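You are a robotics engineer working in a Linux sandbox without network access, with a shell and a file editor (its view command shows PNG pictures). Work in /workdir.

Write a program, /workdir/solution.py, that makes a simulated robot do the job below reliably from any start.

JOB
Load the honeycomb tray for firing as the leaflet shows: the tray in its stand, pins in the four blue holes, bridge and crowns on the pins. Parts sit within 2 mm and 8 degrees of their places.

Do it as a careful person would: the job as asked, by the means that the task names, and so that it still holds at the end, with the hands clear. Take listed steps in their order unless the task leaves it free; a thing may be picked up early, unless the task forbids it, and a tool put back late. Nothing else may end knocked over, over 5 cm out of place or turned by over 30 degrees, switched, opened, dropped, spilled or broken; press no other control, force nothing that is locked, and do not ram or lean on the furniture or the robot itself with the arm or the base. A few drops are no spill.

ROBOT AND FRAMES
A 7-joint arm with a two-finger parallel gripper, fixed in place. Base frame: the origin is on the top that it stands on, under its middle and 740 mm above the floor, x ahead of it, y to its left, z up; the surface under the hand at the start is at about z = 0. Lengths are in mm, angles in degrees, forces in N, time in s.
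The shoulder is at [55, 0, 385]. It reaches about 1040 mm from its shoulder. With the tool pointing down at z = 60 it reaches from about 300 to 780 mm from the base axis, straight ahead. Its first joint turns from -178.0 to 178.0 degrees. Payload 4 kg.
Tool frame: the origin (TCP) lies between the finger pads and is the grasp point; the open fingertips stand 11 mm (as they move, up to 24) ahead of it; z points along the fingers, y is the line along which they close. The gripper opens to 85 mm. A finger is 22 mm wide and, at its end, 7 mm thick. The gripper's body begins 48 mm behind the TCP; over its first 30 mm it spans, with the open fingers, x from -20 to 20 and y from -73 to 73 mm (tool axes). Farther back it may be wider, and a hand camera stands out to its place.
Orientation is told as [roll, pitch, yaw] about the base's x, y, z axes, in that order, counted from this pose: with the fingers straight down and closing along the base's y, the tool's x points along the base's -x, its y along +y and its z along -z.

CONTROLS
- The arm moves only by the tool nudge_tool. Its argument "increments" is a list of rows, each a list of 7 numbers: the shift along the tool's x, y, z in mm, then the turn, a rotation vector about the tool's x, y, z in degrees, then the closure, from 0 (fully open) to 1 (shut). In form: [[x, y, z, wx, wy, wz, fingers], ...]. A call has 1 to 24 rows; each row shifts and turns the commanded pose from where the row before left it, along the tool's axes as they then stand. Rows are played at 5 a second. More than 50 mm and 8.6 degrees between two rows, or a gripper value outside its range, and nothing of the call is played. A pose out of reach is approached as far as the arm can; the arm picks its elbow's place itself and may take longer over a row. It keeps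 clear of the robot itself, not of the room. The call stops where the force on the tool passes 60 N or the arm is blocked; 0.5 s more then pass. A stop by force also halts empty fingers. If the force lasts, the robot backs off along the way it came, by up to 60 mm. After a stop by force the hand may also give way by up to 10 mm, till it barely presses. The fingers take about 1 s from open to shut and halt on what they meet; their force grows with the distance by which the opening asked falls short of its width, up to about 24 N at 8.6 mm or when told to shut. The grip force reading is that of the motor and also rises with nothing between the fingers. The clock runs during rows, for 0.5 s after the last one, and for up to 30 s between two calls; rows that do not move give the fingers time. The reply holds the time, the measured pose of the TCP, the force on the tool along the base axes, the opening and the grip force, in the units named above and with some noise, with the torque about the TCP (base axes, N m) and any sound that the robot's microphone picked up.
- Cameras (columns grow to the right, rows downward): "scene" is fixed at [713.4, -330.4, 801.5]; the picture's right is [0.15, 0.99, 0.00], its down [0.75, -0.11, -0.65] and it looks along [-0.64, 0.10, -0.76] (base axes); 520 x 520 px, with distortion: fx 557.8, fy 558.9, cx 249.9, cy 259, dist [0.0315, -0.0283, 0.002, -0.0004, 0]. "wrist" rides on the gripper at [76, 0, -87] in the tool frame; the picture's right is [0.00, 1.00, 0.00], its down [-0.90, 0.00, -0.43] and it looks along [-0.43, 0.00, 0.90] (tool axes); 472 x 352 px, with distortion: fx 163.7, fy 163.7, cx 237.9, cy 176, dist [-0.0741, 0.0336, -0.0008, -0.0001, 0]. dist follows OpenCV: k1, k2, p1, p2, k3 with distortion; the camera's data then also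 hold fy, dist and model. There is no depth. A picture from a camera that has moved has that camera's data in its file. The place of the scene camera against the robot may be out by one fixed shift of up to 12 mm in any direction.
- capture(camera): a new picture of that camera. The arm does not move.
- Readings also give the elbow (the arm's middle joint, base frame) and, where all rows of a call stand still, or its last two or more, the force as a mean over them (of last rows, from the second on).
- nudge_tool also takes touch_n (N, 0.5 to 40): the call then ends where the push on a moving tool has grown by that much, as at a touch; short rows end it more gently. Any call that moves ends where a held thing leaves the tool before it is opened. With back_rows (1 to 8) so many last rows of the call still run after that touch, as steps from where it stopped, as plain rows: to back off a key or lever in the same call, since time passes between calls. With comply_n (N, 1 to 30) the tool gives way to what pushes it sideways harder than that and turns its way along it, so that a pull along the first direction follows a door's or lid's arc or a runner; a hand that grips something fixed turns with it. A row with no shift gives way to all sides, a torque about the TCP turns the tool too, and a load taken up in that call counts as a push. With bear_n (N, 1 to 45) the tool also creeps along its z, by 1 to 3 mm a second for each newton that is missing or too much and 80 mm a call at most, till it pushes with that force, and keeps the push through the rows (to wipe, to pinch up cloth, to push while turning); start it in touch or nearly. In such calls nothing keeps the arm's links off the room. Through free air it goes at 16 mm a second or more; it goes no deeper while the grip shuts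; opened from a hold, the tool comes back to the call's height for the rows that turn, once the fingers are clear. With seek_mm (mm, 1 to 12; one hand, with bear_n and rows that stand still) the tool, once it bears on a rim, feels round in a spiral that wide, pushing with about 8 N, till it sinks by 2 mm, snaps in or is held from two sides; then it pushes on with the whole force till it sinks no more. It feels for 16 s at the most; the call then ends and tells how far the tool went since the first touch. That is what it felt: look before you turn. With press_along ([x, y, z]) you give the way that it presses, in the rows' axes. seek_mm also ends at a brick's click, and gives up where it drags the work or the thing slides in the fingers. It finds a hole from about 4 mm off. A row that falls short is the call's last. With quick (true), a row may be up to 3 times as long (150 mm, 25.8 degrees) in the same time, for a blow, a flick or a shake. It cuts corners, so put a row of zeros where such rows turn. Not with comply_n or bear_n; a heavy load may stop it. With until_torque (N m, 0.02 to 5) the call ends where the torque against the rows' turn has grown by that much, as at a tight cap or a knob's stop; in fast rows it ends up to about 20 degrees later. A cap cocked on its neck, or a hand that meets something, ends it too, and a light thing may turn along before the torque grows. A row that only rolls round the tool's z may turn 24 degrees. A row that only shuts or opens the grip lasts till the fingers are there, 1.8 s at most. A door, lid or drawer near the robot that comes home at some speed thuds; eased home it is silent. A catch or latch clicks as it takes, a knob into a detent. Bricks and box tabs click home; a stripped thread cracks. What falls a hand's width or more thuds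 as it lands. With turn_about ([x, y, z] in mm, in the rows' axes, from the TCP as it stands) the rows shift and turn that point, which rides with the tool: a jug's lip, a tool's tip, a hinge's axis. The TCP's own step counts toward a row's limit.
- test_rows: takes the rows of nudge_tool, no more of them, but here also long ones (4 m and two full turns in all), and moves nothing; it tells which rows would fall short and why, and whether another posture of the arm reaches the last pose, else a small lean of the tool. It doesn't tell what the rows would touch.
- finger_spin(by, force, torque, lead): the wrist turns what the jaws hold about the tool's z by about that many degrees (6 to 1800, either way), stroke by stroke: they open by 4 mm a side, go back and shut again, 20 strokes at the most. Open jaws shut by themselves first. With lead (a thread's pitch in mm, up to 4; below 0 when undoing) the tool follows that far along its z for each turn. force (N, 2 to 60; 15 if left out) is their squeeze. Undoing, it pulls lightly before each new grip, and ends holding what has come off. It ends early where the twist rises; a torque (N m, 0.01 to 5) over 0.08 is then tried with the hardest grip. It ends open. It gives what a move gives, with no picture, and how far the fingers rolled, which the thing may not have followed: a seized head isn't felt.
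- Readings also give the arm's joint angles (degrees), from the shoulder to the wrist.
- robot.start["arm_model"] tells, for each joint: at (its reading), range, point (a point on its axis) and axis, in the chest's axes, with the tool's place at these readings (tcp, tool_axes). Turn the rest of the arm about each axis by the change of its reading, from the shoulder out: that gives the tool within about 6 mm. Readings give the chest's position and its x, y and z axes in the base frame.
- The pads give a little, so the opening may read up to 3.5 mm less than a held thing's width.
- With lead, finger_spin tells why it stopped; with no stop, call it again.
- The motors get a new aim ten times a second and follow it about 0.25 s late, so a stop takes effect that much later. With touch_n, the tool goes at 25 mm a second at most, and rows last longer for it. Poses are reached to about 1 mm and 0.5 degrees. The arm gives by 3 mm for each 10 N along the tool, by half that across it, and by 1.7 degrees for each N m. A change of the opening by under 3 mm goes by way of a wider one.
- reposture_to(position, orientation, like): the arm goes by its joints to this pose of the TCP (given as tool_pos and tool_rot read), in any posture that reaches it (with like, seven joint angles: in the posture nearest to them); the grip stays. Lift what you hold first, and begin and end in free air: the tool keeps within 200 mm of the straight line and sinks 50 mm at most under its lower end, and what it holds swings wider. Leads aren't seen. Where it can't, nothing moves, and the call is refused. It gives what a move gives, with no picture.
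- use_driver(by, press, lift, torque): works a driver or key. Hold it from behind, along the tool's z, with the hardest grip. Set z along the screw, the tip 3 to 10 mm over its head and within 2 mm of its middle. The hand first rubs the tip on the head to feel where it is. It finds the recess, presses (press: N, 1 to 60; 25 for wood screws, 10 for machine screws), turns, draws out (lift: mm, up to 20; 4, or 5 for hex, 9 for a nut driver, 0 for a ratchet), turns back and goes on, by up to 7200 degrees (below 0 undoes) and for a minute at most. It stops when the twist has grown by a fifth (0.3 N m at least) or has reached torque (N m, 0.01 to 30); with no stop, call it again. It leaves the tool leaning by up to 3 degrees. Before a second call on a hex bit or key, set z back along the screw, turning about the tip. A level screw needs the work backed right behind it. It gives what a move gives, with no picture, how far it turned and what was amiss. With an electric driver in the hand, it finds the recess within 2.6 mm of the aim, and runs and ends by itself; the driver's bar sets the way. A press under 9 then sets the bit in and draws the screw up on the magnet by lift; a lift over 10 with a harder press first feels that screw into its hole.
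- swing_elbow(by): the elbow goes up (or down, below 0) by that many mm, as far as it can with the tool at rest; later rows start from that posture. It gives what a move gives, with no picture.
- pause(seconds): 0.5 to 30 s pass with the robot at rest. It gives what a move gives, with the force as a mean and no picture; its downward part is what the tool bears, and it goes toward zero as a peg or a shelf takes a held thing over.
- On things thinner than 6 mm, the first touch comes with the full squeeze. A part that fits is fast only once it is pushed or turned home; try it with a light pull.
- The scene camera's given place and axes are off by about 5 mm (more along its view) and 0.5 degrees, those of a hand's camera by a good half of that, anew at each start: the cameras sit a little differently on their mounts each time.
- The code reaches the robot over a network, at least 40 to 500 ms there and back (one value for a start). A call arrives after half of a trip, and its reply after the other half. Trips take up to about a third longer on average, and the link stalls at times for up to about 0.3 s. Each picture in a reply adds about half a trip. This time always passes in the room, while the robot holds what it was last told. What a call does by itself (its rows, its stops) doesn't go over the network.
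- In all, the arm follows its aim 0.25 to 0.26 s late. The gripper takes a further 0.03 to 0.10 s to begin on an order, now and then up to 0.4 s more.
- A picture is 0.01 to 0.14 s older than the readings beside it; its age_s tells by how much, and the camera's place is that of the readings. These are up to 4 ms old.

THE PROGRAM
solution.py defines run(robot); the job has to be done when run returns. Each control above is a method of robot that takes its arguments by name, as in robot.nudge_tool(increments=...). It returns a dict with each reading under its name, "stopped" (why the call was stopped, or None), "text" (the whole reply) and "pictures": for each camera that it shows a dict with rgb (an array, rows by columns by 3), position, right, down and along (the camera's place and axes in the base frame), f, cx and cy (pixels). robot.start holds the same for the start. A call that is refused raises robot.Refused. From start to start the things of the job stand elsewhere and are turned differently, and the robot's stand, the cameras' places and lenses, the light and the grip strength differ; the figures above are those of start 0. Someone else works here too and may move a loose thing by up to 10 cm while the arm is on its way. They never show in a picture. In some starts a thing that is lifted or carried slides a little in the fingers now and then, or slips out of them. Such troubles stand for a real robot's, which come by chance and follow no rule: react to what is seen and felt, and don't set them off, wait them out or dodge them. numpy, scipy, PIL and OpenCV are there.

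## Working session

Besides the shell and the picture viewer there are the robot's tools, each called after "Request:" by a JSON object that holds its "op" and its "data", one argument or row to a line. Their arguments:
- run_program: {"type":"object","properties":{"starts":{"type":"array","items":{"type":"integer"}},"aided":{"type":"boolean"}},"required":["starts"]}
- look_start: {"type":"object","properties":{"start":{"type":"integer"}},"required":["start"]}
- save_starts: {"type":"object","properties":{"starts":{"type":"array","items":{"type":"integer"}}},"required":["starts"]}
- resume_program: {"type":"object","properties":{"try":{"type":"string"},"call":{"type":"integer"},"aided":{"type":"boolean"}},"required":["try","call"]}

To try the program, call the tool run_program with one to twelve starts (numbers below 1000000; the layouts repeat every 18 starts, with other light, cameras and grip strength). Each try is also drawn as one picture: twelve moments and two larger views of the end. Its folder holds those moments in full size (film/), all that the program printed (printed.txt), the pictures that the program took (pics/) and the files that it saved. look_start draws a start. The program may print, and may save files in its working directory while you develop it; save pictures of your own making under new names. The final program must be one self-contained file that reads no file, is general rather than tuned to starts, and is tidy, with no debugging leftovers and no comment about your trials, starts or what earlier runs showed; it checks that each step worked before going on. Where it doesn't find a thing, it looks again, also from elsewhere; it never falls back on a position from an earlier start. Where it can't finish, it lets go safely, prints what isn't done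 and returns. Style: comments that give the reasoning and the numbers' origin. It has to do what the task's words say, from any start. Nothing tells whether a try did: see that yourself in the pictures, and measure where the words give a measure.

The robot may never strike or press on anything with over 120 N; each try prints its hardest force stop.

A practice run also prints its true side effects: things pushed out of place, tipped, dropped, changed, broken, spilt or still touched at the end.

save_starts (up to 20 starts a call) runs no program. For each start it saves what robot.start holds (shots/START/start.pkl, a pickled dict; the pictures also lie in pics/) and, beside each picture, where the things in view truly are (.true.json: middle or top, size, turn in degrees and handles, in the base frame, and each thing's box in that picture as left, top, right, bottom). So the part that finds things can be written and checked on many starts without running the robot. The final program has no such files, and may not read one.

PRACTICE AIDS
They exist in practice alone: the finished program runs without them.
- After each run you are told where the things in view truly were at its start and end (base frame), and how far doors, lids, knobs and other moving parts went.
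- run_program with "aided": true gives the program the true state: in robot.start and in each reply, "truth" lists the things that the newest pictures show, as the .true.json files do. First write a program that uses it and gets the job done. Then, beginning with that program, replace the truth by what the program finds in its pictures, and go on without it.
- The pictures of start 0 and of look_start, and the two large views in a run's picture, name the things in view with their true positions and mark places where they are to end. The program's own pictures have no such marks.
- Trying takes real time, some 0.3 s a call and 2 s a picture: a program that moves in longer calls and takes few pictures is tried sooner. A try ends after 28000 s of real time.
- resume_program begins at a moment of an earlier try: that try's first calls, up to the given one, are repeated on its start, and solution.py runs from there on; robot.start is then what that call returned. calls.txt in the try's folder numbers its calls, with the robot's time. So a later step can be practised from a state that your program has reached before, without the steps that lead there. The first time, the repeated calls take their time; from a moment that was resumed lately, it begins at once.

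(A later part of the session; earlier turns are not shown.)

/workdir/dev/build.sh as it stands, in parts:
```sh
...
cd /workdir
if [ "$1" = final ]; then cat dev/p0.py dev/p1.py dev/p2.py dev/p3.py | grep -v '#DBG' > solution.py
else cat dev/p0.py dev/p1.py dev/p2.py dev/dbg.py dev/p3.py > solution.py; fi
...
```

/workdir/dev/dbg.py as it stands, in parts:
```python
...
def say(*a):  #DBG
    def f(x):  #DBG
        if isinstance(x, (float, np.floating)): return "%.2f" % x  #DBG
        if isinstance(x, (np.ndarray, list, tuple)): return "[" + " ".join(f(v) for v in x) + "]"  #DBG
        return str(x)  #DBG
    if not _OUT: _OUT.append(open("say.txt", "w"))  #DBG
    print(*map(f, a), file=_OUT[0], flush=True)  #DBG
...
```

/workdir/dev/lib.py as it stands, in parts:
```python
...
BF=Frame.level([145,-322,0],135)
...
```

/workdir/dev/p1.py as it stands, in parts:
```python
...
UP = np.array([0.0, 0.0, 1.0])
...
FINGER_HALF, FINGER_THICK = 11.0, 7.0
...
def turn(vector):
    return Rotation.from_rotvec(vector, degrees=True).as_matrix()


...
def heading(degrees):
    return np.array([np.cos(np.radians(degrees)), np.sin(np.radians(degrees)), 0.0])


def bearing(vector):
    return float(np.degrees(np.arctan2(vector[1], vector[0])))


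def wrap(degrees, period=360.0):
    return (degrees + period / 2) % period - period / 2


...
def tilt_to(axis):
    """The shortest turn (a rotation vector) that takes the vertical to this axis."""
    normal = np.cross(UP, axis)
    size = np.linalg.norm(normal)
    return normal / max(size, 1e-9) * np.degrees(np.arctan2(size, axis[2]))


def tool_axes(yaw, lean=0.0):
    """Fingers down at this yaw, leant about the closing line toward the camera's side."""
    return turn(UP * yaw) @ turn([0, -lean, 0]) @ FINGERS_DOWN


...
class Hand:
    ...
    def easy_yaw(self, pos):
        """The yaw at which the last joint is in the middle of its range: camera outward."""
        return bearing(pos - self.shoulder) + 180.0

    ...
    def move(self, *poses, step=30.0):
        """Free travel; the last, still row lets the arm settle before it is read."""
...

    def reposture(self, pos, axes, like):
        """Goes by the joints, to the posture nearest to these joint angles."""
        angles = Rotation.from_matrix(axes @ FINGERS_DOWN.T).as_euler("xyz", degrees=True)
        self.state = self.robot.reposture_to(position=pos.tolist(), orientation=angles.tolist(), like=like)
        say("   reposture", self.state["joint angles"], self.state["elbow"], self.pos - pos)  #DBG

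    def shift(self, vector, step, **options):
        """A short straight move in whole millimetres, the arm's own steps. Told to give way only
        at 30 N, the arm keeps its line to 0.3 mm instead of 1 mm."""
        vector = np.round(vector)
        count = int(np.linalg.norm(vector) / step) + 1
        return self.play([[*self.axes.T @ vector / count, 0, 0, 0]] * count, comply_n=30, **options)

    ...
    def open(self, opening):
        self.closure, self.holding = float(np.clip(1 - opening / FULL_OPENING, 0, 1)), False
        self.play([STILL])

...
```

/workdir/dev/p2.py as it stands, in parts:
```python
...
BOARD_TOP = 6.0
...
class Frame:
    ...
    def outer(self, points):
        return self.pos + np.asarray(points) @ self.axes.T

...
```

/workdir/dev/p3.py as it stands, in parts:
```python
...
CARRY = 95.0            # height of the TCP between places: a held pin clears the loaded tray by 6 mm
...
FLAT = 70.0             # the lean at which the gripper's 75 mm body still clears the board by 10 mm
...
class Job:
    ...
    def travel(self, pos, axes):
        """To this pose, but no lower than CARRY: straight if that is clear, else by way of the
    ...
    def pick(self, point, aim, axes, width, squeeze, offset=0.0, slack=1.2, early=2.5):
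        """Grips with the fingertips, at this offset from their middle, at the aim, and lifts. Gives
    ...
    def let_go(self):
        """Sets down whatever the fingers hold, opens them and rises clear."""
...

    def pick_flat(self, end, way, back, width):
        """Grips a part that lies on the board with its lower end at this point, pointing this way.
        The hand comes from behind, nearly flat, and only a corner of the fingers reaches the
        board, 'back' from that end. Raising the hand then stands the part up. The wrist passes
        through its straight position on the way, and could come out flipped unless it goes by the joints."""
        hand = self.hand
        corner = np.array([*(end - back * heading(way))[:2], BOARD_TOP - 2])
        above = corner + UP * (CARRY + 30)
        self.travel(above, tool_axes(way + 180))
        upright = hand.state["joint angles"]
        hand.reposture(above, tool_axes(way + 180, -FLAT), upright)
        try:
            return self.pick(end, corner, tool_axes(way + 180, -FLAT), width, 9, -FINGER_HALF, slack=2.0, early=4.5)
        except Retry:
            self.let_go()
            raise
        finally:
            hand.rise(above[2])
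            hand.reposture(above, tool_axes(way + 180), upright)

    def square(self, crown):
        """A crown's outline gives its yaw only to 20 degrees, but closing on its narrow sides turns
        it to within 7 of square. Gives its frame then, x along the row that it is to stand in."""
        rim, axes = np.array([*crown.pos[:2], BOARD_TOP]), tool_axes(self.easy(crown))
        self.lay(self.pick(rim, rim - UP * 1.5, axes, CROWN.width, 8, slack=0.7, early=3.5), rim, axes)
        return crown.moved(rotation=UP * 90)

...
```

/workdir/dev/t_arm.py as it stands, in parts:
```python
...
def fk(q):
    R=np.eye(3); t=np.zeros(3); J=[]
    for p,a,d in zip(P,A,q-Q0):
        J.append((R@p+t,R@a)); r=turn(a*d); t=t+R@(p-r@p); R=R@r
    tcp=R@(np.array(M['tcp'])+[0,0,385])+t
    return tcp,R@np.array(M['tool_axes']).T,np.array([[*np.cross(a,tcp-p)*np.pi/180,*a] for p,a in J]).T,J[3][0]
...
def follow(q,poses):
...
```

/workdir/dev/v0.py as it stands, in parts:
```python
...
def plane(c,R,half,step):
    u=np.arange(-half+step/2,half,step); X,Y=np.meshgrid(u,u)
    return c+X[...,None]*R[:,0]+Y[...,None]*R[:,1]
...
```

```bash
cd /workdir; cat dev/p2.py
```

```text
# ---------------------------------------------------------------- the things, in mm
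# Sizes are the parts' own, measured in close pictures of them and of the leaflet.

BOARD_HALF = (200.0, 75.0)
BOARD_TOP = 6.0
STAND_RADIUS = 46.0
POCKET_HALF, POCKET_CUT = 28.7, 7.2     # the stand's pocket; two corners on its +y side are cut
POCKET_MID = 24.7                       # height of the middle of the pocket's wall
POCKET_FLOOR = 22.0
TRAY_HALF, TRAY_CUT, TRAY_THICK = 28.0, 7.0, 13.0
PITCH = 6.0
HOLES = np.array([[x, y, 0.0] for y in np.arange(-21, 22, PITCH) for x in np.arange(-21, 22, PITCH)])
BLUE_HOLES = np.array([[9.0, 15, 0], [-9, 15, 0], [15, -15, 0], [-15, -15, 0]])

# A "tooth" is a crown or the bridge. A crown's length lies across the board, on its post and on
# its pin; the bridge's lies along it.
Kind = collections.namedtuple("Kind", "name length width")
PIN, CROWN, BRIDGE = Kind("pin", 25.0, 4.8), Kind("crown", 9.6, 8.0), Kind("bridge", 26.0, 9.8)
PIN_FOOT = 7.5                          # the narrow end, which goes into a hole
PIN_STANDS = PIN.length - PIN_FOOT      # above the tray
PIN_TOP = 32.0                          # of a pin in its socket
TOOTH_HIGH = 9.0
TOOTH_RIM = 14.0                        # lower edge of a tooth on its posts
TOOTH_SINKS = 6.0                       # how far a pin reaches up into a tooth
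CROWN_FLATS = 10.0                      # a crown's ends are blunt points, with flats at this angle

# The leaflet's steps after the tray, each with its blue holes: four pins, the bridge on the close
# pair by the cut corners, and a crown on each of the others.
LOADS = [(PIN, [0]), (PIN, [1]), (PIN, [2]), (PIN, [3]), (BRIDGE, [0, 1]), (CROWN, [2]), (CROWN, [3])]


# ---------------------------------------------------------------- pictures

class Frame:
    """A position and three axes (columns)."""

    def __init__(self, pos, axes):
        self.pos, self.axes = np.array(pos, float), axes

    @classmethod
    def level(cls, pos, yaw=0.0):
        return cls(pos, turn(UP * yaw))

    @property
    def yaw(self):
        return bearing(self.axes[:, 0])

    def outer(self, points):
        return self.pos + np.asarray(points) @ self.axes.T

    def inner(self, points):
        return (np.asarray(points) - self.pos) @ self.axes

    def times(self, other):
        return Frame(self.outer(other.pos), self.axes @ other.axes)

    def inverse(self):
        return Frame(-self.pos @ self.axes, self.axes.T)

    def moved(self, shift=(0, 0, 0), rotation=(0, 0, 0)):
        """Shifted and turned along its own axes."""
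        return Frame(self.outer(shift), self.axes @ turn(rotation))


def camera_of(picture):
    axes = np.column_stack([picture["right"], picture["down"], picture["along"]])
    return Frame(picture["position"], Rotation.from_matrix(axes).as_matrix())


def grid(half, step):
    """Points of a plane, row by row, round its origin; half is a number or (x, y)."""
    xs, ys = (np.arange(-h + step / 2, h, step) for h in np.broadcast_to(half, 2))
    x, y = np.meshgrid(xs, ys)
    return np.dstack([x, y, np.zeros_like(x)])


class View:
    """A picture, its lens and its camera's place."""

    def __init__(self, picture, camera=None, tool=None):
        self.rgb = picture["rgb"].astype(np.float32)
        self.camera, self.tool = camera or camera_of(picture), tool
        self.focal = np.array([picture["f"], picture.get("fy", picture["f"])])
        self.centre = np.array([picture["cx"], picture["cy"]])
        self.dist = picture.get("dist", np.zeros(5))

    def pixels(self, points, camera=None):
        local = (camera or self.camera).inner(points)
        depth = np.maximum(local[..., 2], 1.0)
        x, y = local[..., 0] / depth, local[..., 1] / depth
        k1, k2, p1, p2, k3 = self.dist
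        r = np.minimum(x * x + y * y, 5.0)          # the lens polynomial holds only in the picture
        gain = 1 + r * (k1 + r * (k2 + r * k3))
        bent = [x * gain + 2 * p1 * x * y + p2 * (r + 2 * x * x),
                y * gain + p1 * (r + 2 * y * y) + 2 * p2 * x * y]
        return np.stack(bent, -1) * self.focal + self.centre

    def colours(self, points):
        at = self.pixels(points).astype(np.float32)
        return np.maximum(cv2.remap(self.rgb, at[..., 0], at[..., 1], cv2.INTER_CUBIC), 0)

    def plan(self, frame, half, step):
        """The picture laid flat on the frame's xy plane, to scale."""
        return self.colours(frame.outer(grid(half, step)))


def blur(image, sigma):
    return cv2.GaussianBlur(image.astype(np.float32), (0, 0), sigma)


def light(rgb):
    """Brightness as a logarithm, so that differences do not depend on the exposure."""
    return np.log(rgb.mean(-1) + 8)


def warmth(rgb):
    """Yellow against blue, as a logarithm: a colour cast only adds a constant."""
    return np.log(rgb[..., :2].mean(-1) + 8) - np.log(rgb[..., 2] + 8)


def peak(score):
    return np.unravel_index(np.argmax(score), score.shape)


def correlate(image, pattern, least):
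    """Normalised correlation that fades where the image varies by less than 'least'."""
    pattern = (pattern - pattern.mean()) / pattern.std() / pattern.size
    flat = np.full_like(pattern, 1 / pattern.size)
    match, mean, square = (cv2.matchTemplate(a, b, cv2.TM_CCORR)
                           for a, b in ((image, pattern), (image, flat), (image * image, flat)))
    return match / np.sqrt(np.maximum(square - mean * mean, 0) + least ** 2)


def find_board(view, around, half, yaws, step):
    """The board is a rectangle bluer than the table along all four of its edges.
    Gives its frame and the share of its outline that shows this."""
    best = (-np.inf, None)
    along, across = (round(h / step) for h in BOARD_HALF)
    gap = max(1, round(3 / step))
    for yaw in yaws:
        frame = Frame.level([*around[:2], BOARD_TOP], yaw)
        warm = blur(warmth(view.plan(frame, half, step)), 0.7 * gap)
        # 0.1 is about half the step in warmth from board to table; tanh keeps stronger edges,
        # of other things, from counting for more
        rise_x = np.tanh((np.roll(warm, -gap, 1) - np.roll(warm, gap, 1)) / 0.1)
        rise_y = np.tanh((np.roll(warm, -gap, 0) - np.roll(warm, gap, 0)) / 0.1)
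        ends, sides = cv2.blur(rise_x, (1, 2 * across + 1)), cv2.blur(rise_y, (2 * along + 1, 1))
        score = (np.roll(ends, -along, 1) - np.roll(ends, along, 1)
                 + np.roll(sides, -across, 0) - np.roll(sides, across, 0)) / 4
        score[:across] = score[-across:] = score[:, :along] = score[:, -along:] = -1
        at = peak(score)
        if score[at] > best[0]:
            best = (score[at], frame.moved(grid(half, step)[at]))
    return best[1], best[0]


def find_leaflet(view, board):
    """The leaflet's foot is the nearest long straight edge beyond which the table turns paper
    white. Gives a frame on that edge whose y points away from the board, or None."""
    found, half, step = [], (160.0, 330.0), 2.0
    for yaw in board.yaw + np.r_[np.arange(-30, 31, 1.5), np.arange(150, 211, 1.5)]:
        frame = Frame.level([*board.pos[:2], 0], yaw)
        rgb = view.plan(frame, half, step)
        blue = np.log(rgb[..., 2] + 8)
        rise = np.clip((blue[3:] - blue[:-3]) / 0.15, -1, 1) * (rgb[:-3].mean(-1) > 35)
        score, ys = rise.mean(1), grid(half, step)[1:-2, 0, 1]
        score[ys < BOARD_HALF[1] + 15] = 0
        found += [(score[i], ys[i], frame) for i in np.flatnonzero(score > 0.45)]
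    if not found:
        return None
    top = max(score for score, _, _ in found)
    nearest = min(y for score, y, _ in found if score > 0.75 * top)
    _, y, frame = max((f for f in found if f[1] < nearest + 8), key=lambda f: f[0])
    return frame.moved([0, y, 0])


def spot_tray(view, around, half, allowed):
    """The tray in a picture from afar, where only its rim and blue holes show: the best fit of
    its pattern, in brightness and warmth, among the allowed places, and how good it is (to 1)."""
    fine, step, inner = 0.25, 2.0, TRAY_HALF - 1
    x, y, _ = np.moveaxis(grid(inner, fine), -1, 0)
    hole = (abs(x % PITCH - 3) < 1.85) & (abs(y % PITCH - 3) < 1.85) & (abs(x) < 24) & (abs(y) < 24)
    blue = np.any([(abs(x - bx) < 3) & (abs(y - by) < 3) for bx, by, _ in BLUE_HOLES], 0)
    size, best = round(2 * inner / step), (-np.inf, None)
    bright, warm = (cv2.resize(blur(layer, 2 / fine), (size, size), interpolation=cv2.INTER_AREA)
                    for layer in (1.0 - (hole | blue), 1.0 - blue))
    for yaw in range(0, 360, 10):
        frame = Frame.level([*around[:2], TRAY_THICK + 3], yaw)
        rgb, middles = view.plan(frame, half, step), frame.outer(grid(half - inner + step / 2, step))
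        score = (correlate(blur(np.log(rgb[..., 0] + 8), 0.7), bright, 0.04)
                 + correlate(blur(warmth(rgb), 0.7), warm, 0.02)) / 2 * allowed(middles)
        at = peak(score)
        if score[at] > best[0]:
            best = (score[at], middles[at])
    return best[1], best[0]


def see_holes(view, tray):
    """The holes that show, and their pixels. Each hole's offset is the phase of the darkness
    in its cell; darkness is clipped so that lit and unlit hole walls count alike."""
    step, cell = 0.25, 24
    red = view.plan(tray, 27.0, step)[..., 0]
    top = blur(cv2.dilate(red, np.ones((cell + 1, cell + 1))), 10)
    dark = np.clip(1 - red / (top + 1), 0.1, 0.5)[12:-12, 12:-12]
    cells = dark.reshape(8, cell, 8, cell).transpose(0, 2, 1, 3).reshape(64, cell, cell)
    wave = np.exp(2j * np.pi * np.arange(-3 + step / 2, 3, step) / PITCH) / cell
    phases = np.column_stack([cells.mean(1) @ wave, cells.mean(2) @ wave])
    shows = abs(phases).min(1) > 0.02
    offsets = np.column_stack([np.angle(phases) * PITCH / (2 * np.pi), np.zeros(64)])
    return HOLES[shows], view.pixels(tray.outer((HOLES + offsets)[shows]))


def fit_pose(view, frame, points, pixels):
    """The frame, moved so that these of its points fall on these pixels, and the median miss."""
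    fit = least_squares(lambda x: (view.pixels(frame.moved(x[:3], x[3:]).outer(points)) - pixels).ravel(),
                        np.zeros(6), loss="soft_l1", f_scale=0.3, max_nfev=40)
    return frame.moved(fit.x[:3], fit.x[3:]), np.median(abs(fit.fun))


class Sighting:
    """The tray's full pose from one close picture and a guess good to 2 mm, with the holes that
    gave it. A good fit misses them by about 0.15 px."""

    def __init__(self, view, tray):
        self.view, self.tray, self.miss = view, tray, np.inf
        for _ in range(4):
            self.holes, self.pixels = see_holes(view, self.tray)
            if len(self.holes) < 30:
                self.miss = np.inf
                break
            self.tray, self.miss = fit_pose(view, self.tray, self.holes, self.pixels)
        self.good = self.miss < 0.4


def spots(level, step, radius, least):
    """The cells where the level peaks and tops all of a ring round it by 'least', best first."""
    size = round(radius / step)
    ring = cv2.circle(np.zeros((2 * size + 1,) * 2, np.uint8), (size, size), size, 1)
    lead = level - cv2.dilate(level, ring)
    cells = np.argwhere((lead > least) & (level == cv2.dilate(level, np.ones((size + 1,) * 2))))
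    return sorted(map(tuple, cells), key=lambda cell: -lead[cell])


def sight_tray(view, plane, half):
    """The tray near this frame, at any yaw and tilt, or None. Its blue holes are cool spots in
    warm surroundings, and their trapezium fits only one way round."""
    step, model = 0.5, np.column_stack([BLUE_HOLES[:, :2], np.ones(4)])
    cool = -blur(warmth(view.plan(plane, half, step)), 1.5 / step)
    marks = [grid(half, step)[cell] for cell in spots(cool, step, 7.5, 0.08)[:6]]
    sightings = []
    for four in map(np.array, itertools.permutations(marks, 4)):
        affine = np.linalg.lstsq(model, four, rcond=None)[0]
        left, scales, right = np.linalg.svd(affine[:2, :2])
        if (abs(model @ affine - four).max() > 1.5 or np.linalg.det(affine[:2, :2]) < 0
                or scales[0] > 1.5 or scales[1] < 0.55):
            continue
        flat = plane.moved(affine[2], UP * bearing((left @ right)[0]))
        # a flat thing tilted toward or away from the camera looks much alike: try both
        for tilt in (0, 25, -25):
            guess = flat.moved(rotation=tilt * np.array([*left[:, 0], 0]))
            guess = fit_pose(view, guess, BLUE_HOLES, view.pixels(plane.outer(four)))[0]
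            sightings.append(Sighting(view, guess))
    return min((s for s in sightings if s.good), key=lambda s: s.miss, default=None)


def pocket_outline():
    """Points along the pocket's walls, clear of the corners, and the outward normal at each."""
    h, c = POCKET_HALF, POCKET_HALF - POCKET_CUT
    corners = np.array([[-h, -h, 0], [h, -h, 0], [h, c, 0], [c, h, 0], [-c, h, 0], [-h, c, 0]])
    points, normals = [], []
    for start, end in zip(corners, np.roll(corners, -1, 0)):
        way, length = unit(end - start), np.linalg.norm(end - start)
        for distance in np.linspace(2.5, length - 2.5, max(6, int(length / 2.5))):
            points.append(start + way * distance)
            normals.append(np.cross(way, UP))
    return np.array(points), np.array(normals)


def fit_pocket(view, guess):
    """Seen from above its middle, the pocket's walls are thin dark lines. Gives the pocket's
    level frame, +y toward the cut corners, or None."""
    points, normals = pocket_outline()
    step, half, best = 0.5, 44.0, (-np.inf, None)
    pattern = np.zeros((128, 128), np.float32)
    for column, row, _ in np.round((points + 32) / step - 0.5).astype(int):
        pattern[row, column] = 1
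    pattern = blur(pattern, 1.5)
    for yaw in (quarter + small for quarter in (0, 90, 180, 270) for small in (-3, 0, 3)):
        frame = guess.moved(rotation=UP * yaw)
        image = light(view.plan(frame, half, step))
        lines = cv2.morphologyEx(image, cv2.MORPH_BLACKHAT, np.ones((9, 9)))
        score = cv2.matchTemplate(np.minimum(lines, 0.25), pattern, cv2.TM_CCOEFF_NORMED)
        row, col = peak(score)
        if score[row, col] > best[0]:
            best = (score[row, col], frame.moved([col * step + 32 - half, row * step + 32 - half, 0]))
    pocket, across = best[1], np.arange(-3.0, 3.01, 0.1)
    for _ in range(3):
        profiles = blur(light(view.colours(pocket.outer(
            points[:, None] + normals[:, None] * across[:, None]))), (0.01))
        profiles = cv2.blur(profiles, (5, 1))
        depth = np.minimum(profiles[:, :-24], profiles[:, 24:]) - profiles[:, 12:-12]
        offset, strength = across[12:-12][depth.argmax(1)], depth.max(1)
        use = strength > 0.06
        if use.sum() < 0.45 * len(points):
            return None
        # unknowns: shift, turn (radians) and the walls' common offset, which takes up depth errors
        design = np.column_stack([normals[:, :2], np.cross(points, normals)[:, 2], np.ones(len(points))])
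        x = least_squares(lambda x: (design @ x - offset)[use], np.zeros(4), loss="cauchy", f_scale=0.2).x
        pocket = pocket.moved([x[0], x[1], 0], UP * np.degrees(x[2]))
    pocket.info = (best[0], use.mean(), x[3], np.median(abs(design @ x - offset)[use]))  #DBG
    return pocket if np.median(abs(design @ x - offset)[use]) < 0.3 else None


def calibrate(nominal, groups):
    """Fits the hand camera's mount to groups of sightings in which the tray lay still. Gives the
    mount, the tray's last pose, and whether all agree. Errors are scaled by what is usual: 0.5 px for a hole, 0.17 mm for a reading
    of the tool, and for the mount 0.3 degrees, 2.5 mm sideways and 4 mm along its view."""
    sightings = [(number, s) for number, group in enumerate(groups) for s in group]
    first_jitter = 6 + 6 * len(groups)

    def unpack(x):
        frames = [nominal] + [group[-1].tray for group in groups]
        return [frame.moved(d[:3], d[3:]) for frame, d in zip(frames, x[:first_jitter].reshape(-1, 6))]

    def errors(x):
        mount, *trays = unpack(x)
        parts = [x[:3] / [2.5, 2.5, 4.0], x[3:6] / 0.3, x[first_jitter:] / 0.17]
        for (number, s), jitter in zip(sightings, x[first_jitter:].reshape(-1, 3)):
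            camera = Frame(s.view.tool.pos + jitter, s.view.tool.axes).times(mount)
            parts.append((s.view.pixels(trays[number].outer(s.holes), camera) - s.pixels).ravel() / 0.5)
        return np.concatenate(parts)

    fit = least_squares(errors, np.zeros(first_jitter + 3 * len(sightings)), method="lm")
    mount, *trays = unpack(fit.x)
    last = fit.fun[-sightings[-1][1].pixels.size:]
    agrees = np.abs(fit.x[first_jitter:]).max() < 0.8 and np.median(abs(last)) < 1.0
    return mount, trays[-1], agrees


def weighted_middle(weight, points):
    return np.tensordot(weight, points, 2) / weight.sum()


def find_pin_tops(view, frame, half):
    """The tops of upright pins in the frame's plane. In blue light such a top is a small spot,
    brighter than the holder or the yellow tray 4.5 mm round it."""
    step, tops = 0.25, []
    points, blue = frame.outer(grid(half, step)), view.plan(frame, half, step)[..., 2]
    for row, col in spots(blur(np.log(blue + 8), 0.7 / step), step, 4.5, 0.2):
        near = np.s_[max(row - 12, 0):row + 13, max(col - 12, 0):col + 13]
        top = weighted_middle(np.maximum(blue[near] - 0.75 * blue[near].max(), 0), points[near])
        if all(np.linalg.norm(top - other) > 8 for other in tops):      # else a glint on its side
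            tops.append(top)
    return tops


def has_pin(view, tray, hole):
    """Whether a pin's top shows over this hole. A pin leans by up to 1.5 mm in its hole."""
    top = tray.moved(hole + UP * PIN_STANDS)
    return any(np.linalg.norm(pin - top.pos) < 2.5 for pin in find_pin_tops(view, top, 9.0))


def has_tooth(view, tray, hole):
    """Whether a tooth hides the pin in this hole. Porcelain is about 0.05 less warm than the
    tray; a bare pin or a blue hole is 0.2 less."""
    plain = np.median(warmth(view.plan(tray, 24.0, 0.5)))
    over = warmth(view.plan(tray.moved(hole + UP * PIN_STANDS), (3.0, 3.5), 0.5))
    return np.percentile(over, 15) > plain - 0.12


def find_shapes(level, frame, half, step, least):
    """The patches of a plan in which the level tops 'least', if they lie whole within it. Gives
    for each its frame (x along its length), its length, its width and its level summed over it."""
    points, shapes = grid(half, step), []
    count, labels, stats, _ = cv2.connectedComponentsWithStats((level > least).astype(np.uint8))
    for label in range(1, count):
        left, top, wide, high, area = stats[label]
        if min(left, top, level.shape[1] - left - wide, level.shape[0] - top - high) < 1 or area * step ** 2 < 12:
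            continue
        inside = labels == label
        # The outline runs at about half the patch's own level, however bright that is.
        weight = np.clip(level / np.percentile(level[inside], 75), 0.3, 0.6) - 0.3
        weight *= cv2.dilate(inside.astype(np.uint8), np.ones((5, 5)))
        middle = weighted_middle(weight, points)
        spread = (points - middle)[..., :2]
        sizes, ways = np.linalg.eigh(weighted_middle(weight, spread[..., None] * spread[..., None, :]))
        width, length = np.sqrt(13 * sizes)              # 12 for a rectangle, 16 for an ellipse
        yaw = wrap(bearing(ways[:, 1]), 180.0)
        shapes.append((frame.moved(middle, UP * yaw), length, width, level[inside].sum() * step ** 2))
    return shapes


def disc(radius, step):
    return cv2.getStructuringElement(cv2.MORPH_ELLIPSE, (2 * round(radius / step) + 1,) * 2)


def pin_outline(view, frame, half, step):
    """A plan that is 1 on a lying pin and 0 round it. A pin is a narrow ridge, bright in blue; it is
    scaled by its own brightness nearby, because the hand may shade one end."""
    blue = blur(np.log(view.plan(frame, half, step)[..., 2] + 8), 0.3 / step)
    ridge = cv2.morphologyEx(blue, cv2.MORPH_TOPHAT, disc(4, step))
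    return ridge / np.maximum(cv2.dilate(ridge, disc(4, step)), 0.3)


def find_on_board(view, frame, half, kind):
    """Frames of the teeth or lying pins of this kind whose middles are in the frame's plane.
    Porcelain is yellow against the blue-grey board; the measure is linear in the colours, so that
    blur does not shift the outline."""
    step = 0.25
    if kind is PIN:
        level, least = pin_outline(view, frame, half, step), 0.5
    else:
        rgb = view.plan(frame, half, step)
        rgb /= np.median(rgb.reshape(-1, 3), 0)
        level, least = blur(rgb[..., :2].mean(-1) - rgb[..., 2], 0.5 / step), 0.15
    return [part for part, length, width, _ in find_shapes(level, frame, half, step, least)
            if abs(length - kind.length) < 4.5 and abs(width - kind.width) < 3]


def find_new(before, after, frame, half):
    """What has turned brighter or warmer between two pictures from one place, as (amount, frame).
    It must also stand out from what lies round it, which a shadow that has gone does not. Blurring
    by 2 mm takes out the tray's holes, and 1 mm of leeway the edges that shift between pictures."""
    def layers(view):
        rgb = blur(np.log(view.plan(frame, half, step) + 8), 2 / step)
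        return np.dstack([rgb, 1.5 * (rgb[..., 0] - rgb[..., 2])])

    step = 0.5
    old, new = layers(before), layers(after)
    gain = new - cv2.dilate(old, disc(1, step)) - np.median(new - old, (0, 1))
    level = np.minimum(gain, cv2.morphologyEx(new, cv2.MORPH_TOPHAT, np.ones((41, 41)))).max(-1)
    level[after.pixels(frame.outer(grid(half, step)))[..., 1] > after.centre[1]] = 0      # the fingers' half
    return [(amount, part) for part, _, _, amount in find_shapes(level, frame, half, step, 0.08)]


def pin_way(view, pin):
    """The bearing of a lying pin's foot: the way round in which its silhouette fits better."""
    step = 0.25
    x, y, _ = np.moveaxis(grid((15.0, 4.0), step), -1, 0)
    radius = np.interp(x, [-12.5, -4, 5, 5.1, 12.5], [1.6, 2.4, 2.4, 1.5, 1.5], left=0, right=0)
    silhouette = blur(abs(y) < radius, 0.6 / step)
    fits = [correlate(pin_outline(view, pin.moved(rotation=UP * way), (17.0, 8.0), step), silhouette, 0.01).max()
            for way in (0, 180)]
    say("   pin fits", fits)  #DBG
    return pin.yaw + 180.0 * np.argmax(fits)


def tooth_way(view, tooth, kind, any_way):
    """The bearing from a lying tooth's cusps to its rim, or None if it stands upright. From above,
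    an upright tooth has grooves all round its middle, a lying one a single notch between its cusps,
    and one on its cusps a dark hollow; any way suits that, as long as it is across a bridge."""
    step = 0.25
    units = [tooth.moved([x, 0, 3]) for x in ((9, -9) if kind is BRIDGE else (0,))]
    turns = np.array([90, 270]) if kind is BRIDGE else np.arange(0, 360, 5)
    points = grid(6.0, step)
    radius = np.linalg.norm(points, axis=-1)
    top = np.mean([light(view.plan(unit_, 6.0, step)) for unit_ in units], 0)
    hollow = top[abs(radius - 3.25) < 0.25].mean() - top[radius < 1.5].mean()
    dark = cv2.morphologyEx(top, cv2.MORPH_BLACKHAT, disc(1.75, step))
    grooves = min(dark[(radius < 3) & (points @ heading(side) > 0.8)].mean() for side in range(0, 360, 15))
    say("   stance hollow", hollow, "grooves", 100 * grooves)  #DBG
    if hollow > 0.3:
        return min(tooth.yaw + turns, key=lambda way: abs(wrap(way - any_way)))
    if grooves > 0.007:
        return None

    def notch(angle):
        strip = np.mean([light(view.plan(unit_.moved(2.9 * heading(angle), UP * angle), (1.25, 2.625), step))
                         for unit_ in units], 0)
        return cv2.morphologyEx(strip, cv2.MORPH_BLACKHAT, np.ones((15, 1)))[6:-6].mean()

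    return tooth.yaw + max(turns, key=notch) + 180.0
```

```bash
cd /workdir; cat dev/t_arm.py; cat dev/x_force.py; cat dev/force.sh; cat dev/dbg.py; cat dev/brief.sh; cat dev/t_j.py
```

```text
exec(open('/workdir/dev/lib.py').read())
S=pickle.load(open(sorted(glob.glob('/workdir/shots/*/start.pkl'))[0],'rb')); M=S['arm_model']
P=np.array(M['point'])+[0,0,385]; A=np.array(M['axis']); A/=np.linalg.norm(A,axis=1)[:,None]; Q0=np.array(M['at'])
def fk(q):
    R=np.eye(3); t=np.zeros(3); J=[]
    for p,a,d in zip(P,A,q-Q0):
        J.append((R@p+t,R@a)); r=turn(a*d); t=t+R@(p-r@p); R=R@r
    tcp=R@(np.array(M['tcp'])+[0,0,385])+t
    return tcp,R@np.array(M['tool_axes']).T,np.array([[*np.cross(a,tcp-p)*np.pi/180,*a] for p,a in J]).T,J[3][0]
def ik(q,pos,axes,n=6):
    for _ in range(n):
        p,R,J,_=fk(q); e=np.r_[pos-p,turn_of(axes@R.T)]
        q=q+np.linalg.pinv(J)@e
    return q
def follow(q,poses):
    pos,axes,_,_=fk(q)
    for goal,ga in poses:
        (yaw,tilt),(yaw2,t2)=split_axes(axes),split_axes(ga); e=lambda p:bearing(p-[60,0,0])+180
        sw=wrap(yaw2-e(goal))-wrap(yaw-e(pos))+wrap(e(goal)-e(pos))
        for s in np.linspace(0,1,25)[1:]:
            q=ik(q,pos+s*(goal-pos),turn(tilt+s*(t2-tilt))@tool_axes(yaw+s*sw),2)
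        pos,axes=goal,ga
    return q
if __name__=='__main__':
    B=lambda *p:BF.outer(p)
    q=np.array([-48.,43,12,115,-20,24,-14]); print('021_47 entry (log -6 81 20 134 -58 -64 -41)',follow(q,[(B(-150,-51,94),tool_axes(90,-70))]).round())
    q=np.array([-19.,74,7,121,-78,-66,-17]); print('022_49 exit (log -94 57 -40 104 -135 -60 164)',follow(q,[(B(-25,15,94),tool_axes(135,20))]).round())
    q=np.array([-53.,44,6,110,-10,27,-32]); print('022_49 entry (log 22 99 58 123 -47 -3 -68)',follow(q,[(B(-157,-29,94),tool_axes(75,-70))]).round())
    q=np.array([-70.,37,2,123,-3,19,31]); print('yaw', follow(q,[(B(-165,-14,95),tool_axes(-143))]).round())


# practice experiment: let go of parts on the way, to exercise the recovery
RNG = np.random.default_rng()
DROPS = {"pin": __PIN__, "crown": __CROWN__, "bridge": __BRIDGE__, "tray": __TRAY__}
_put, _carry, _lp, _lt = Job.put, Job.carry_tray, Job.load_pin, Job.load_tooth
NOW = [None]
def let_fall(self, goal, axes):
    hand = self.hand
    rows = hand.rows_to([(goal, axes)], 30.0)[:19]
    k = RNG.integers(0, len(rows) + 1)
    opened = float(1 - (hand.width + 3.5) / 85)
    inc = [[float(v) for v in r] + [hand.closure if i < k else opened] for i, r in enumerate([STILL] + rows[:k + 2] + [STILL] * 3)]
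    hand.state = self.robot.nudge_tool(increments=inc[:24])
    hand.closure, hand.holding = opened, False
    say("FORCED DROP", NOW[0], k, len(rows))
    for t in hand.state.get("truth") or []:
        if NOW[0] in t["name"] and "stand" not in t["name"]: say("      is", BF.inner(t["centre"]), t["yaw"], t["tilt"])
    raise Retry("dropped")
def put(self, in_hand, target, axes, depth):
    if DROPS[NOW[0]] > 0:
        DROPS[NOW[0]] -= 1
        let_fall(self, np.array([*(target - axes @ in_hand)[:2], CARRY]), axes)
    return _put(self, in_hand, target, axes, depth)
def carry(self, goal):
    if DROPS["tray"] > 0:
        DROPS["tray"] -= 1; NOW[0] = "tray"
        let_fall(self, goal.pos, goal.axes)
    return _carry(self, goal)
SEEN = set()
def lp(self, hole):
    NOW[0] = "pin"
    if tuple(hole) not in SEEN: DROPS["pin"] = int(RNG.random() < __PIN__)
    SEEN.add(tuple(hole)); return _lp(self, hole)
def lt(self, kind, holes):
    NOW[0] = kind.name
    if (kind.name, holes.tobytes()) not in SEEN: DROPS[kind.name] = int(RNG.random() < (__CROWN__ if kind is CROWN else __BRIDGE__))
    SEEN.add((kind.name, holes.tobytes())); return _lt(self, kind, holes)
Job.put, Job.carry_tray, Job.load_pin, Job.load_tooth = put, carry, lp, lt
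#!/bin/bash
# force.sh pin crown bridge tray
cd /workdir; bash dev/build.sh
sed "s/__PIN__/$1/g;s/__CROWN__/$2/g;s/__BRIDGE__/$3/g;s/__TRAY__/$4/g" dev/x_force.py >> solution.py
import pickle, sys  #DBG
LOG = []  #DBG
BF = Frame.level([145, -322, 0], 135)  #DBG
_OUT = []  #DBG
def say(*a):  #DBG
    def f(x):  #DBG
        if isinstance(x, (float, np.floating)): return "%.2f" % x  #DBG
        if isinstance(x, (np.ndarray, list, tuple)): return "[" + " ".join(f(v) for v in x) + "]"  #DBG
        return str(x)  #DBG
    if not _OUT: _OUT.append(open("say.txt", "w"))  #DBG
    print(*map(f, a), file=_OUT[0], flush=True)  #DBG
CALLS = []  #DBG
class Spy:  #DBG
    def __init__(self, robot):  #DBG
        self._r, self.start, self.Refused = robot, robot.start, robot.Refused  #DBG
    def __getattr__(self, name):  #DBG
        def call(**k):  #DBG
            r = getattr(self._r, name)(**k)  #DBG
            CALLS.append((name, k, {a: b for a, b in r.items() if a != "pictures"}))  #DBG
            keys = ("time:", "tool_", "contact_f", "mean f", "moment", "gripper_w", "finger_f", "joint", "elbow", "chest")  #DBG
            extra = [l for l in r["text"].split("\n") if l and not l.startswith(keys)]  #DBG
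            extra = [l for l in extra if not l.startswith("stopped in row")]  #DBG
            if name != "capture" and (extra or r["stopped"] and "as much as was asked" not in r["stopped"]): say("  !", len(CALLS), (r["stopped"] or "").split(";")[0], *extra)  #DBG
            return r  #DBG
        return call  #DBG
#!/bin/bash
# brief.sh run-glob : the recovery-related lines
for d in /workdir/runs/$1; do echo "== $(basename $d)"; grep -v "mount\|pocket \|^board\|^leaflet\|^over\|^holders\|pin fits\|^tray?\|^seated\|^grasp\|^in hand\|^tray gr\|^spot" $d/say.txt | grep -v "^      is .* 20.00\] -45.00 0" | cut -c1-${2:-130}; done
exec(open('/workdir/dev/lib.py').read())
run,a,b=sys.argv[1],int(sys.argv[2]),int(sys.argv[3])
C=pickle.load(open(glob.glob(f'/workdir/runs/{run}')[0]+'/calls.pkl','rb'))
for i,(n,k,r) in enumerate(C,1):
    if a<=i<=b and n!='capture':
        ax=Rotation.from_euler('xyz',r['tool_rot'],degrees=True).as_matrix()@FINGERS_DOWN
        w=np.array(r['tool_pos'])-309*ax[:,2]-[55,0,385]
        print(i,n[:5],len(k.get('increments',[])),np.round(BF.inner(r['tool_pos'])),np.round(r['tool_rot']),np.round(r['joint angles']),'wrist',round(np.linalg.norm(w)),np.round(r['elbow']),(r['stopped'] or '')[:20])
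```

```bash
cd /workdir; cat dev/lib.py; grep -h "^spot" runs/02[0-3]*/say.txt | sort | uniq -c; cat > dev/t_via.py <<'E'
exec(open('/workdir/dev/t_arm.py').read().split("if __name__")[0])
B=lambda *p:BF.outer(p)
SH=np.array([55,0,385.])
def start(pos,axes,j3):
    q=np.array([bearing(pos-SH)-j3*0.6,45,j3,110,-j3*0.8,30,0.]); 
    q[6]=0
    p,R,_,_=fk(q)
    return follow(q,[(pos,axes)])
def inplane(pos,yaw,lean):
    out=heading(bearing(pos-SH))
    return turn(tilt_to(np.cos(np.radians(lean))*UP-np.sin(np.radians(lean))*out))@tool_axes(yaw)
for sp,syaw in (((-163,-13),-105),((-137,-37),-105),((-137,-20),-90),((-150,-20),-120)):
  for dway in (-15,0,15):
    for j3 in (-35,0,35):
        way=syaw+dway
        c=B(*sp,4); above=c+UP*125
        q0=start(above,tool_axes(way+180),j3)
        out=[q0]
        for lean in (0,35):
            via=[(above,inplane(above,way+180,lean))] if lean else []
            q1=follow(q0,via+[(c+UP*91,tool_axes(way+180,-70)),(c,tool_axes(way+180,-70))])
            q2=follow(q1,[(c+UP*91,tool_axes(way+180,-70))]+via+[(above,tool_axes(way+180))])
            out+=[q1,q2]
        print(sp,way,'tw',round(wrap(way+180-bearing(c-SH)-180)),*[str(np.round(q[[2,4,5,6]]).astype(int)) for q in out])
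E
python3 dev/t_via.py
```

```text
import pickle,json,time,sys,glob
exec(open('/workdir/dev/p1.py').read()+open('/workdir/dev/p2.py').read())
exec(open('/workdir/dev/mont.py').read())
np.set_printoptions(precision=2,suppress=True,linewidth=170)
BF=Frame.level([145,-322,0],135)
def u8(a,g=1.3,txt=None):
    i=np.ascontiguousarray(np.clip(a[...,::-1]*g,0,255).astype('u1'))
    if txt: cv2.putText(i,txt,(3,14),0,0.45,(0,255,255),1)
    return i
def load(run):
    out=[]
    for name,pic,st,mp,ma in pickle.load(open(glob.glob(f'/workdir/runs/{run}')[0]+'/log.pkl','rb')):
        T=Frame(st['tool_pos'],Rotation.from_euler('xyz',st['tool_rot'],degrees=True).as_matrix()@FINGERS_DOWN)
        v=View(pic,T.times(Frame(mp,ma)),T); v.name,v.state,v.pic=name,st,pic
        out.append(v)
    return out
def calls(run,a,b):
    C=pickle.load(open(glob.glob(f'/workdir/runs/{run}')[0]+'/calls.pkl','rb'))
    for i,(n,k,r) in enumerate(C,1):
        if a<=i<=b:
            if n=='capture': print(i,'capture'); continue
            inc=np.array(k.get('increments',[[0]*7]))
            print(i,r['time'],len(inc),'c%.2f'%inc[-1,6],[x for x in k if x!='increments'],r['tool_pos'],'F',r['contact_force'],'w',r['gripper_width'],r['finger_force'],(r['stopped'] or '')[:48])
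      1 spot [-134.22 -38.49 6.00] -105.00 -42.99
      5 spot [-135.41 -36.85 6.00] -105.00 -42.84
     15 spot [-135.41 -36.85 6.00] -90.00 -27.84
      6 spot [-137.35 -37.43 6.00] -104.50 -42.48
      3 spot [-140.52 -19.18 6.00] -105.00 -40.88
      2 spot [-162.55 -37.33 6.00] -90.00 -28.86
      8 spot [-162.82 -37.72 6.00] -90.00 -28.92
      1 spot [-165.71 -15.81 6.00] -105.00 -41.52
      1 spot [-165.79 -15.86 6.00] -104.50 -41.03
      1 spot [-165.89 -14.35 6.00] -105.50 -41.86
(-163, -13) -120 tw -57 [  2  -2  37 -54] [  56   -9   22 -116] [  1  -1  37 -55] [  28 -115  -41    4] [ -1   1  37 -56]
(-163, -13) -120 tw -57 [ 16 -18  38 -40] [ 62 -28  25 -99] [ 15 -17  38 -41] [  6 -96 -63  -4] [ 16 -18  38 -41]
(-163, -13) -120 tw -57 [ 30 -33  42 -28] [ 67 -43  29 -87] [ 30 -32  42 -28] [-10 -86 -80  -4] [ 33 -35  43 -26]
(-163, -13) -105 tw -42 [ -2   3  37 -43] [ 55 -32   0 -94] [ -5   5  37 -45] [ 19 -78 -52 -25] [ -4   4  37 -44]
(-163, -13) -105 tw -42 [ 12 -13  37 -29] [ 55 -57   0 -69] [ 10 -11  37 -31] [  2 -73 -72 -20] [ 12 -14  38 -29]
(-163, -13) -105 tw -42 [ 26 -28  41 -16] [ 40 -85 -24 -32] [ 24 -27  40 -18] [-11 -67 -88 -14] [ 29 -31  41 -14]
(-163, -13) -90 tw -27 [ -7   7  37 -32] [ 35 -52 -46 -61] [-10  12  37 -36] [ 10 -55 -78 -36] [ -8   9  37 -33]
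(-163, -13) -90 tw -27 [  7  -8  37 -19] [ 22 -56 -64 -46] [  6  -7  37 -20] [ -1 -51 -91 -26] [  8  -9  37 -18]
(-163, -13) -90 tw -27 [ 22 -24  39  -5] [ 10 -54 -79 -35] [ 23 -26  40  -4] [ -12  -46 -103  -16] [ 24 -27  40  -3]
(-137, -37) -120 tw -58 [  3  -3  33 -55] [  55  -12   24 -115] [  2  -2  33 -56] [  21 -111  -47   -1] [  0  -1  33 -57]
(-137, -37) -120 tw -58 [ 16 -19  34 -41] [ 60 -30  27 -99] [ 15 -18  34 -41] [  2 -97 -67  -7] [ 16 -19  34 -41]
(-137, -37) -120 tw -58 [ 30 -34  38 -27] [ 65 -44  31 -88] [ 30 -34  38 -27] [-13 -88 -83  -8] [ 33 -36  39 -25]
(-137, -37) -105 tw -43 [ -2   2  33 -44] [ 53 -35   3 -94] [ -4   4  33 -47] [ 14 -81 -56 -26] [ -3   3  33 -46]
(-137, -37) -105 tw -43 [ 12 -14  33 -30] [ 54 -60   5 -70] [ 11 -13  33 -31] [ -1 -76 -75 -22] [ 12 -15  34 -29]
(-137, -37) -105 tw -43 [ 26 -29  37 -16] [ 37 -91 -24 -29] [ 23 -27  36 -18] [-13 -71 -90 -18] [ 29 -32  38 -13]
(-137, -37) -90 tw -28 [ -6   7  33 -34] [ 33 -57 -44 -63] [ -9  11  33 -38] [  7 -59 -79 -38] [ -7   8  33 -35]
(-137, -37) -90 tw -28 [  8  -9  33 -19] [ 20 -60 -62 -49] [  6  -7  33 -21] [ -4 -56 -94 -29] [  9 -10  33 -18]
(-137, -37) -90 tw -28 [ 21 -25  35  -5] [  8 -59 -78 -39] [ 23 -27  36  -4] [ -13  -51 -105  -21] [ 24 -28  36  -2]
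(-137, -20) -105 tw -41 [ -2   3  33 -43] [ 52 -38  -1 -91] [ -4   5  33 -45] [ 14 -78 -58 -28] [ -3   4  33 -44]
(-137, -20) -105 tw -41 [ 11 -13  34 -29] [ 52 -65  -1 -63] [ 10 -12  34 -30] [ -1 -73 -76 -23] [ 12 -14  34 -28]
(-137, -20) -105 tw -41 [ 25 -29  37 -15] [ 32 -82 -34 -34] [ 24 -27  37 -16] [-13 -68 -91 -18] [ 28 -32  38 -12]
(-137, -20) -90 tw -26 [ -6   8  33 -32] [ 30 -55 -51 -61] [-10  12  34 -37] [  7 -56 -82 -38] [ -7   9  34 -33]
(-137, -20) -90 tw -26 [  7  -9  34 -18] [ 18 -57 -68 -48] [  6  -7  33 -20] [ -4 -53 -96 -29] [  8  -9  34 -17]
(-137, -20) -90 tw -26 [ 21 -24  36  -4] [  7 -56 -83 -38] [ 23 -26  36  -2] [ -13  -47 -107  -19] [ 24 -27  37  -1]
(-137, -20) -75 tw -11 [-10  13  34 -22] [  12  -39 -101  -44] [-14  17  34 -26] [   4  -34 -110  -31] [-12  14  34 -23]
(-137, -20) -75 tw -11 [ 3 -4 33 -7] [   4  -33 -111  -31] [ 3 -3 33 -8] [  -3  -26 -117  -18] [ 3 -4 33 -7]
(-137, -20) -75 tw -11 [ 17 -20  35   7] [  -4  -26 -118  -17] [ 20 -23  36  10] [ -10  -18 -122   -5] [ 19 -22  35   9]
(-150, -20) -135 tw -72 [  6  -7  35 -65] [  51    1   43 -125] [  6  -7  35 -65] [ 82 -51  58 -86] [ 79 -72  75 -13]
(-150, -20) -135 tw -72 [ 20 -23  37 -51] [  60  -16   44 -112] [ 19 -22  37 -52] [   4 -114  -69    9] [ 19 -22  37 -52]
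(-150, -20) -135 tw -72 [ 34 -37  42 -39] [  67  -29   47 -102] [ 33 -37  42 -39] [ -12 -101  -83    4] [ 36 -39  43 -37]
(-150, -20) -120 tw -57 [  2  -3  35 -54] [  56  -11   22 -115] [  1  -1  35 -55] [  24 -112  -44    0] [  0   0  35 -56]
(-150, -20) -120 tw -57 [ 16 -18  36 -40] [ 61 -30  25 -98] [ 15 -17  36 -41] [  4 -95 -65  -6] [ 16 -18  36 -40]
(-150, -20) -120 tw -57 [ 30 -33  40 -27] [ 66 -44  29 -86] [ 30 -33  40 -27] [-11 -86 -82  -6] [ 32 -36  41 -25]
(-150, -20) -105 tw -42 [ -2   2  35 -43] [ 54 -34   0 -93] [ -4   5  35 -46] [ 17 -79 -55 -26] [ -3   4  35 -45]
(-150, -20) -105 tw -42 [ 12 -13  36 -29] [ 54 -60   1 -67] [ 10 -12  35 -31] [  1 -73 -74 -21] [ 12 -14  36 -29]
(-150, -20) -105 tw -42 [ 26 -29  39 -16] [ 37 -85 -27 -32] [ 24 -27  38 -17] [-12 -68 -89 -16] [ 28 -32  40 -13]
```

```bash
cd /workdir; python3 - <<'E'
import re
p=open('dev/p3.py').read()
a=p.index('    def pick_flat(self'); b=p.index('    def square(self')
p=p[:a]+'''    def pick_flat(self, end, way, back, width):
        """Grips a part that lies on the board with its lower end at this point, pointing this way.
        The hand comes from behind, nearly flat, and only a corner of the fingers reaches the
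        board, 'back' from that end. Raising the hand then stands the part up."""
        hand = self.hand
        corner = np.array([*(end - back * heading(way))[:2], BOARD_TOP - 2])
        above, upright, flat = corner + UP * (CARRY + 30), tool_axes(way + 180), tool_axes(way + 180, -FLAT)
        # At a lean of about 20 degrees the wrist is straight, and may flip. It does not if the
        # hand leans through that in the arm's own plane.
        leant_in = turn(30 * heading(hand.easy_yaw(above) + 90)) @ upright
        self.travel(above, upright)
        try:
            hand.move((above, leant_in), (above, flat))
            return self.pick(end, corner, flat, width, 9, -FINGER_HALF, slack=2.0, early=4.5)
        except Retry:
            self.let_go()
            raise
        finally:
            hand.move((above, leant_in), (above, upright))
            say("   upright again", hand.state["joint angles"])  #DBG

'''+p[b:]
open('dev/p3.py','w').write(p)
p=open('dev/p1.py').read()
a=p.index('    def reposture(self'); b=p.index('    def shift(self')
p=p[:a]+p[b:]
open('dev/p1.py','w').write(p)
E
sed -i 's/for lean in (0,35):/for lean in (30,):/; s/(-15,0,15)/(-15,15)/' dev/t_via.py; python3 dev/t_via.py; bash dev/force.sh 0.35 0 0 1
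```

```text
(-163, -13) -120 tw -57 [  2  -2  37 -54] [ 74 -59  37 -75] [  4  -5  37 -51]
(-163, -13) -120 tw -57 [ 16 -18  38 -40] [  14 -102  -55   -2] [ 15 -17  38 -41]
(-163, -13) -120 tw -57 [ 30 -33  42 -28] [ -5 -89 -75  -5] [ 32 -35  43 -26]
(-163, -13) -90 tw -27 [ -7   7  37 -32] [ 13 -55 -74 -38] [ -8   9  37 -34]
(-163, -13) -90 tw -27 [  7  -8  37 -19] [  1 -52 -88 -28] [  8  -9  37 -18]
(-163, -13) -90 tw -27 [ 22 -24  39  -5] [  -9  -47 -100  -18] [ 24 -26  40  -3]
(-137, -37) -120 tw -58 [  3  -3  33 -55] [  30 -122  -38    6] [ -1   1  33 -59]
(-137, -37) -120 tw -58 [ 16 -19  34 -41] [   8 -101  -60   -6] [ 16 -18  34 -41]
(-137, -37) -120 tw -58 [ 30 -34  38 -27] [ -8 -90 -78  -8] [ 32 -36  39 -25]
(-137, -37) -90 tw -28 [ -6   7  33 -34] [ 10 -60 -76 -40] [ -7   8  33 -35]
(-137, -37) -90 tw -28 [  8  -9  33 -19] [ -1 -57 -90 -31] [  8 -10  33 -19]
(-137, -37) -90 tw -28 [ 21 -25  35  -5] [ -11  -52 -103  -23] [ 24 -27  36  -3]
(-137, -20) -105 tw -41 [ -2   3  33 -43] [ 20 -79 -50 -30] [ -3   4  33 -44]
(-137, -20) -105 tw -41 [ 11 -13  34 -29] [  3 -74 -71 -25] [ 12 -14  34 -28]
(-137, -20) -105 tw -41 [ 25 -29  37 -15] [-10 -69 -87 -19] [ 28 -31  38 -13]
(-137, -20) -75 tw -11 [-10  13  34 -22] [   5  -34 -109  -33] [-12  14  34 -23]
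(-137, -20) -75 tw -11 [ 3 -4 33 -7] [  -2  -27 -117  -20] [ 3 -4 33 -7]
(-137, -20) -75 tw -11 [ 17 -20  35   7] [  -9  -19 -122   -6] [ 18 -22  35   9]
(-150, -20) -135 tw -72 [  6  -7  35 -65] [ 75 -41  52 -93] [ 10 -12  35 -60]
(-150, -20) -135 tw -72 [ 20 -23  37 -51] [  13 -122  -62   13] [ 19 -21  37 -52]
(-150, -20) -135 tw -72 [ 34 -37  42 -39] [  -7 -105  -79    5] [ 36 -39  42 -37]
(-150, -20) -105 tw -42 [ -2   2  35 -43] [ 23 -81 -46 -28] [ -4   4  35 -45]
(-150, -20) -105 tw -42 [ 12 -13  36 -29] [  5 -75 -69 -23] [ 12 -14  36 -29]
(-150, -20) -105 tw -42 [ 26 -29  39 -16] [ -9 -69 -85 -17] [ 28 -31  40 -14]
1420 solution.py
```

```bash
cd /workdir; sed -i 's/leant_in = turn(30 \*/leant_in = turn(35 */' dev/p3.py; bash dev/force.sh 0.3 0 0 1; cat dev/t_cr.py
```

```text
1420 solution.py
exec(open('/workdir/dev/lib.py').read())
for run in sorted(glob.glob('/workdir/runs/'+sys.argv[1])):
    C=pickle.load(open(run+'/calls.pkl','rb')); seq=[]; last=None; lf=[]
    for i,(n,k,r) in enumerate(C,1):
        if n=='capture': continue
        for t in r.get('truth') or []:
            if 'crown' in t['name'] and np.linalg.norm((np.array(t['centre'])-r['tool_pos'])[:2])<8 and r['tool_pos'][2]-t['centre'][2]<20:
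                s=(round(t['centre'][2]/10),round(t['yaw']-r['tool_rot'][2]))
                if s!=last: seq.append('%d:z%d/%d/t%d/w%.1f'%(i,round(t['centre'][2]),s[1],t['tilt'],r['gripper_width']))
                last=s
            if 'leaflet' in t['name'] and (not lf or np.abs(np.subtract(lf[-1][1],t['centre'])).max()>1): lf.append((i,t['centre']))
    print(run[-11:],*seq,lf[1:])
```

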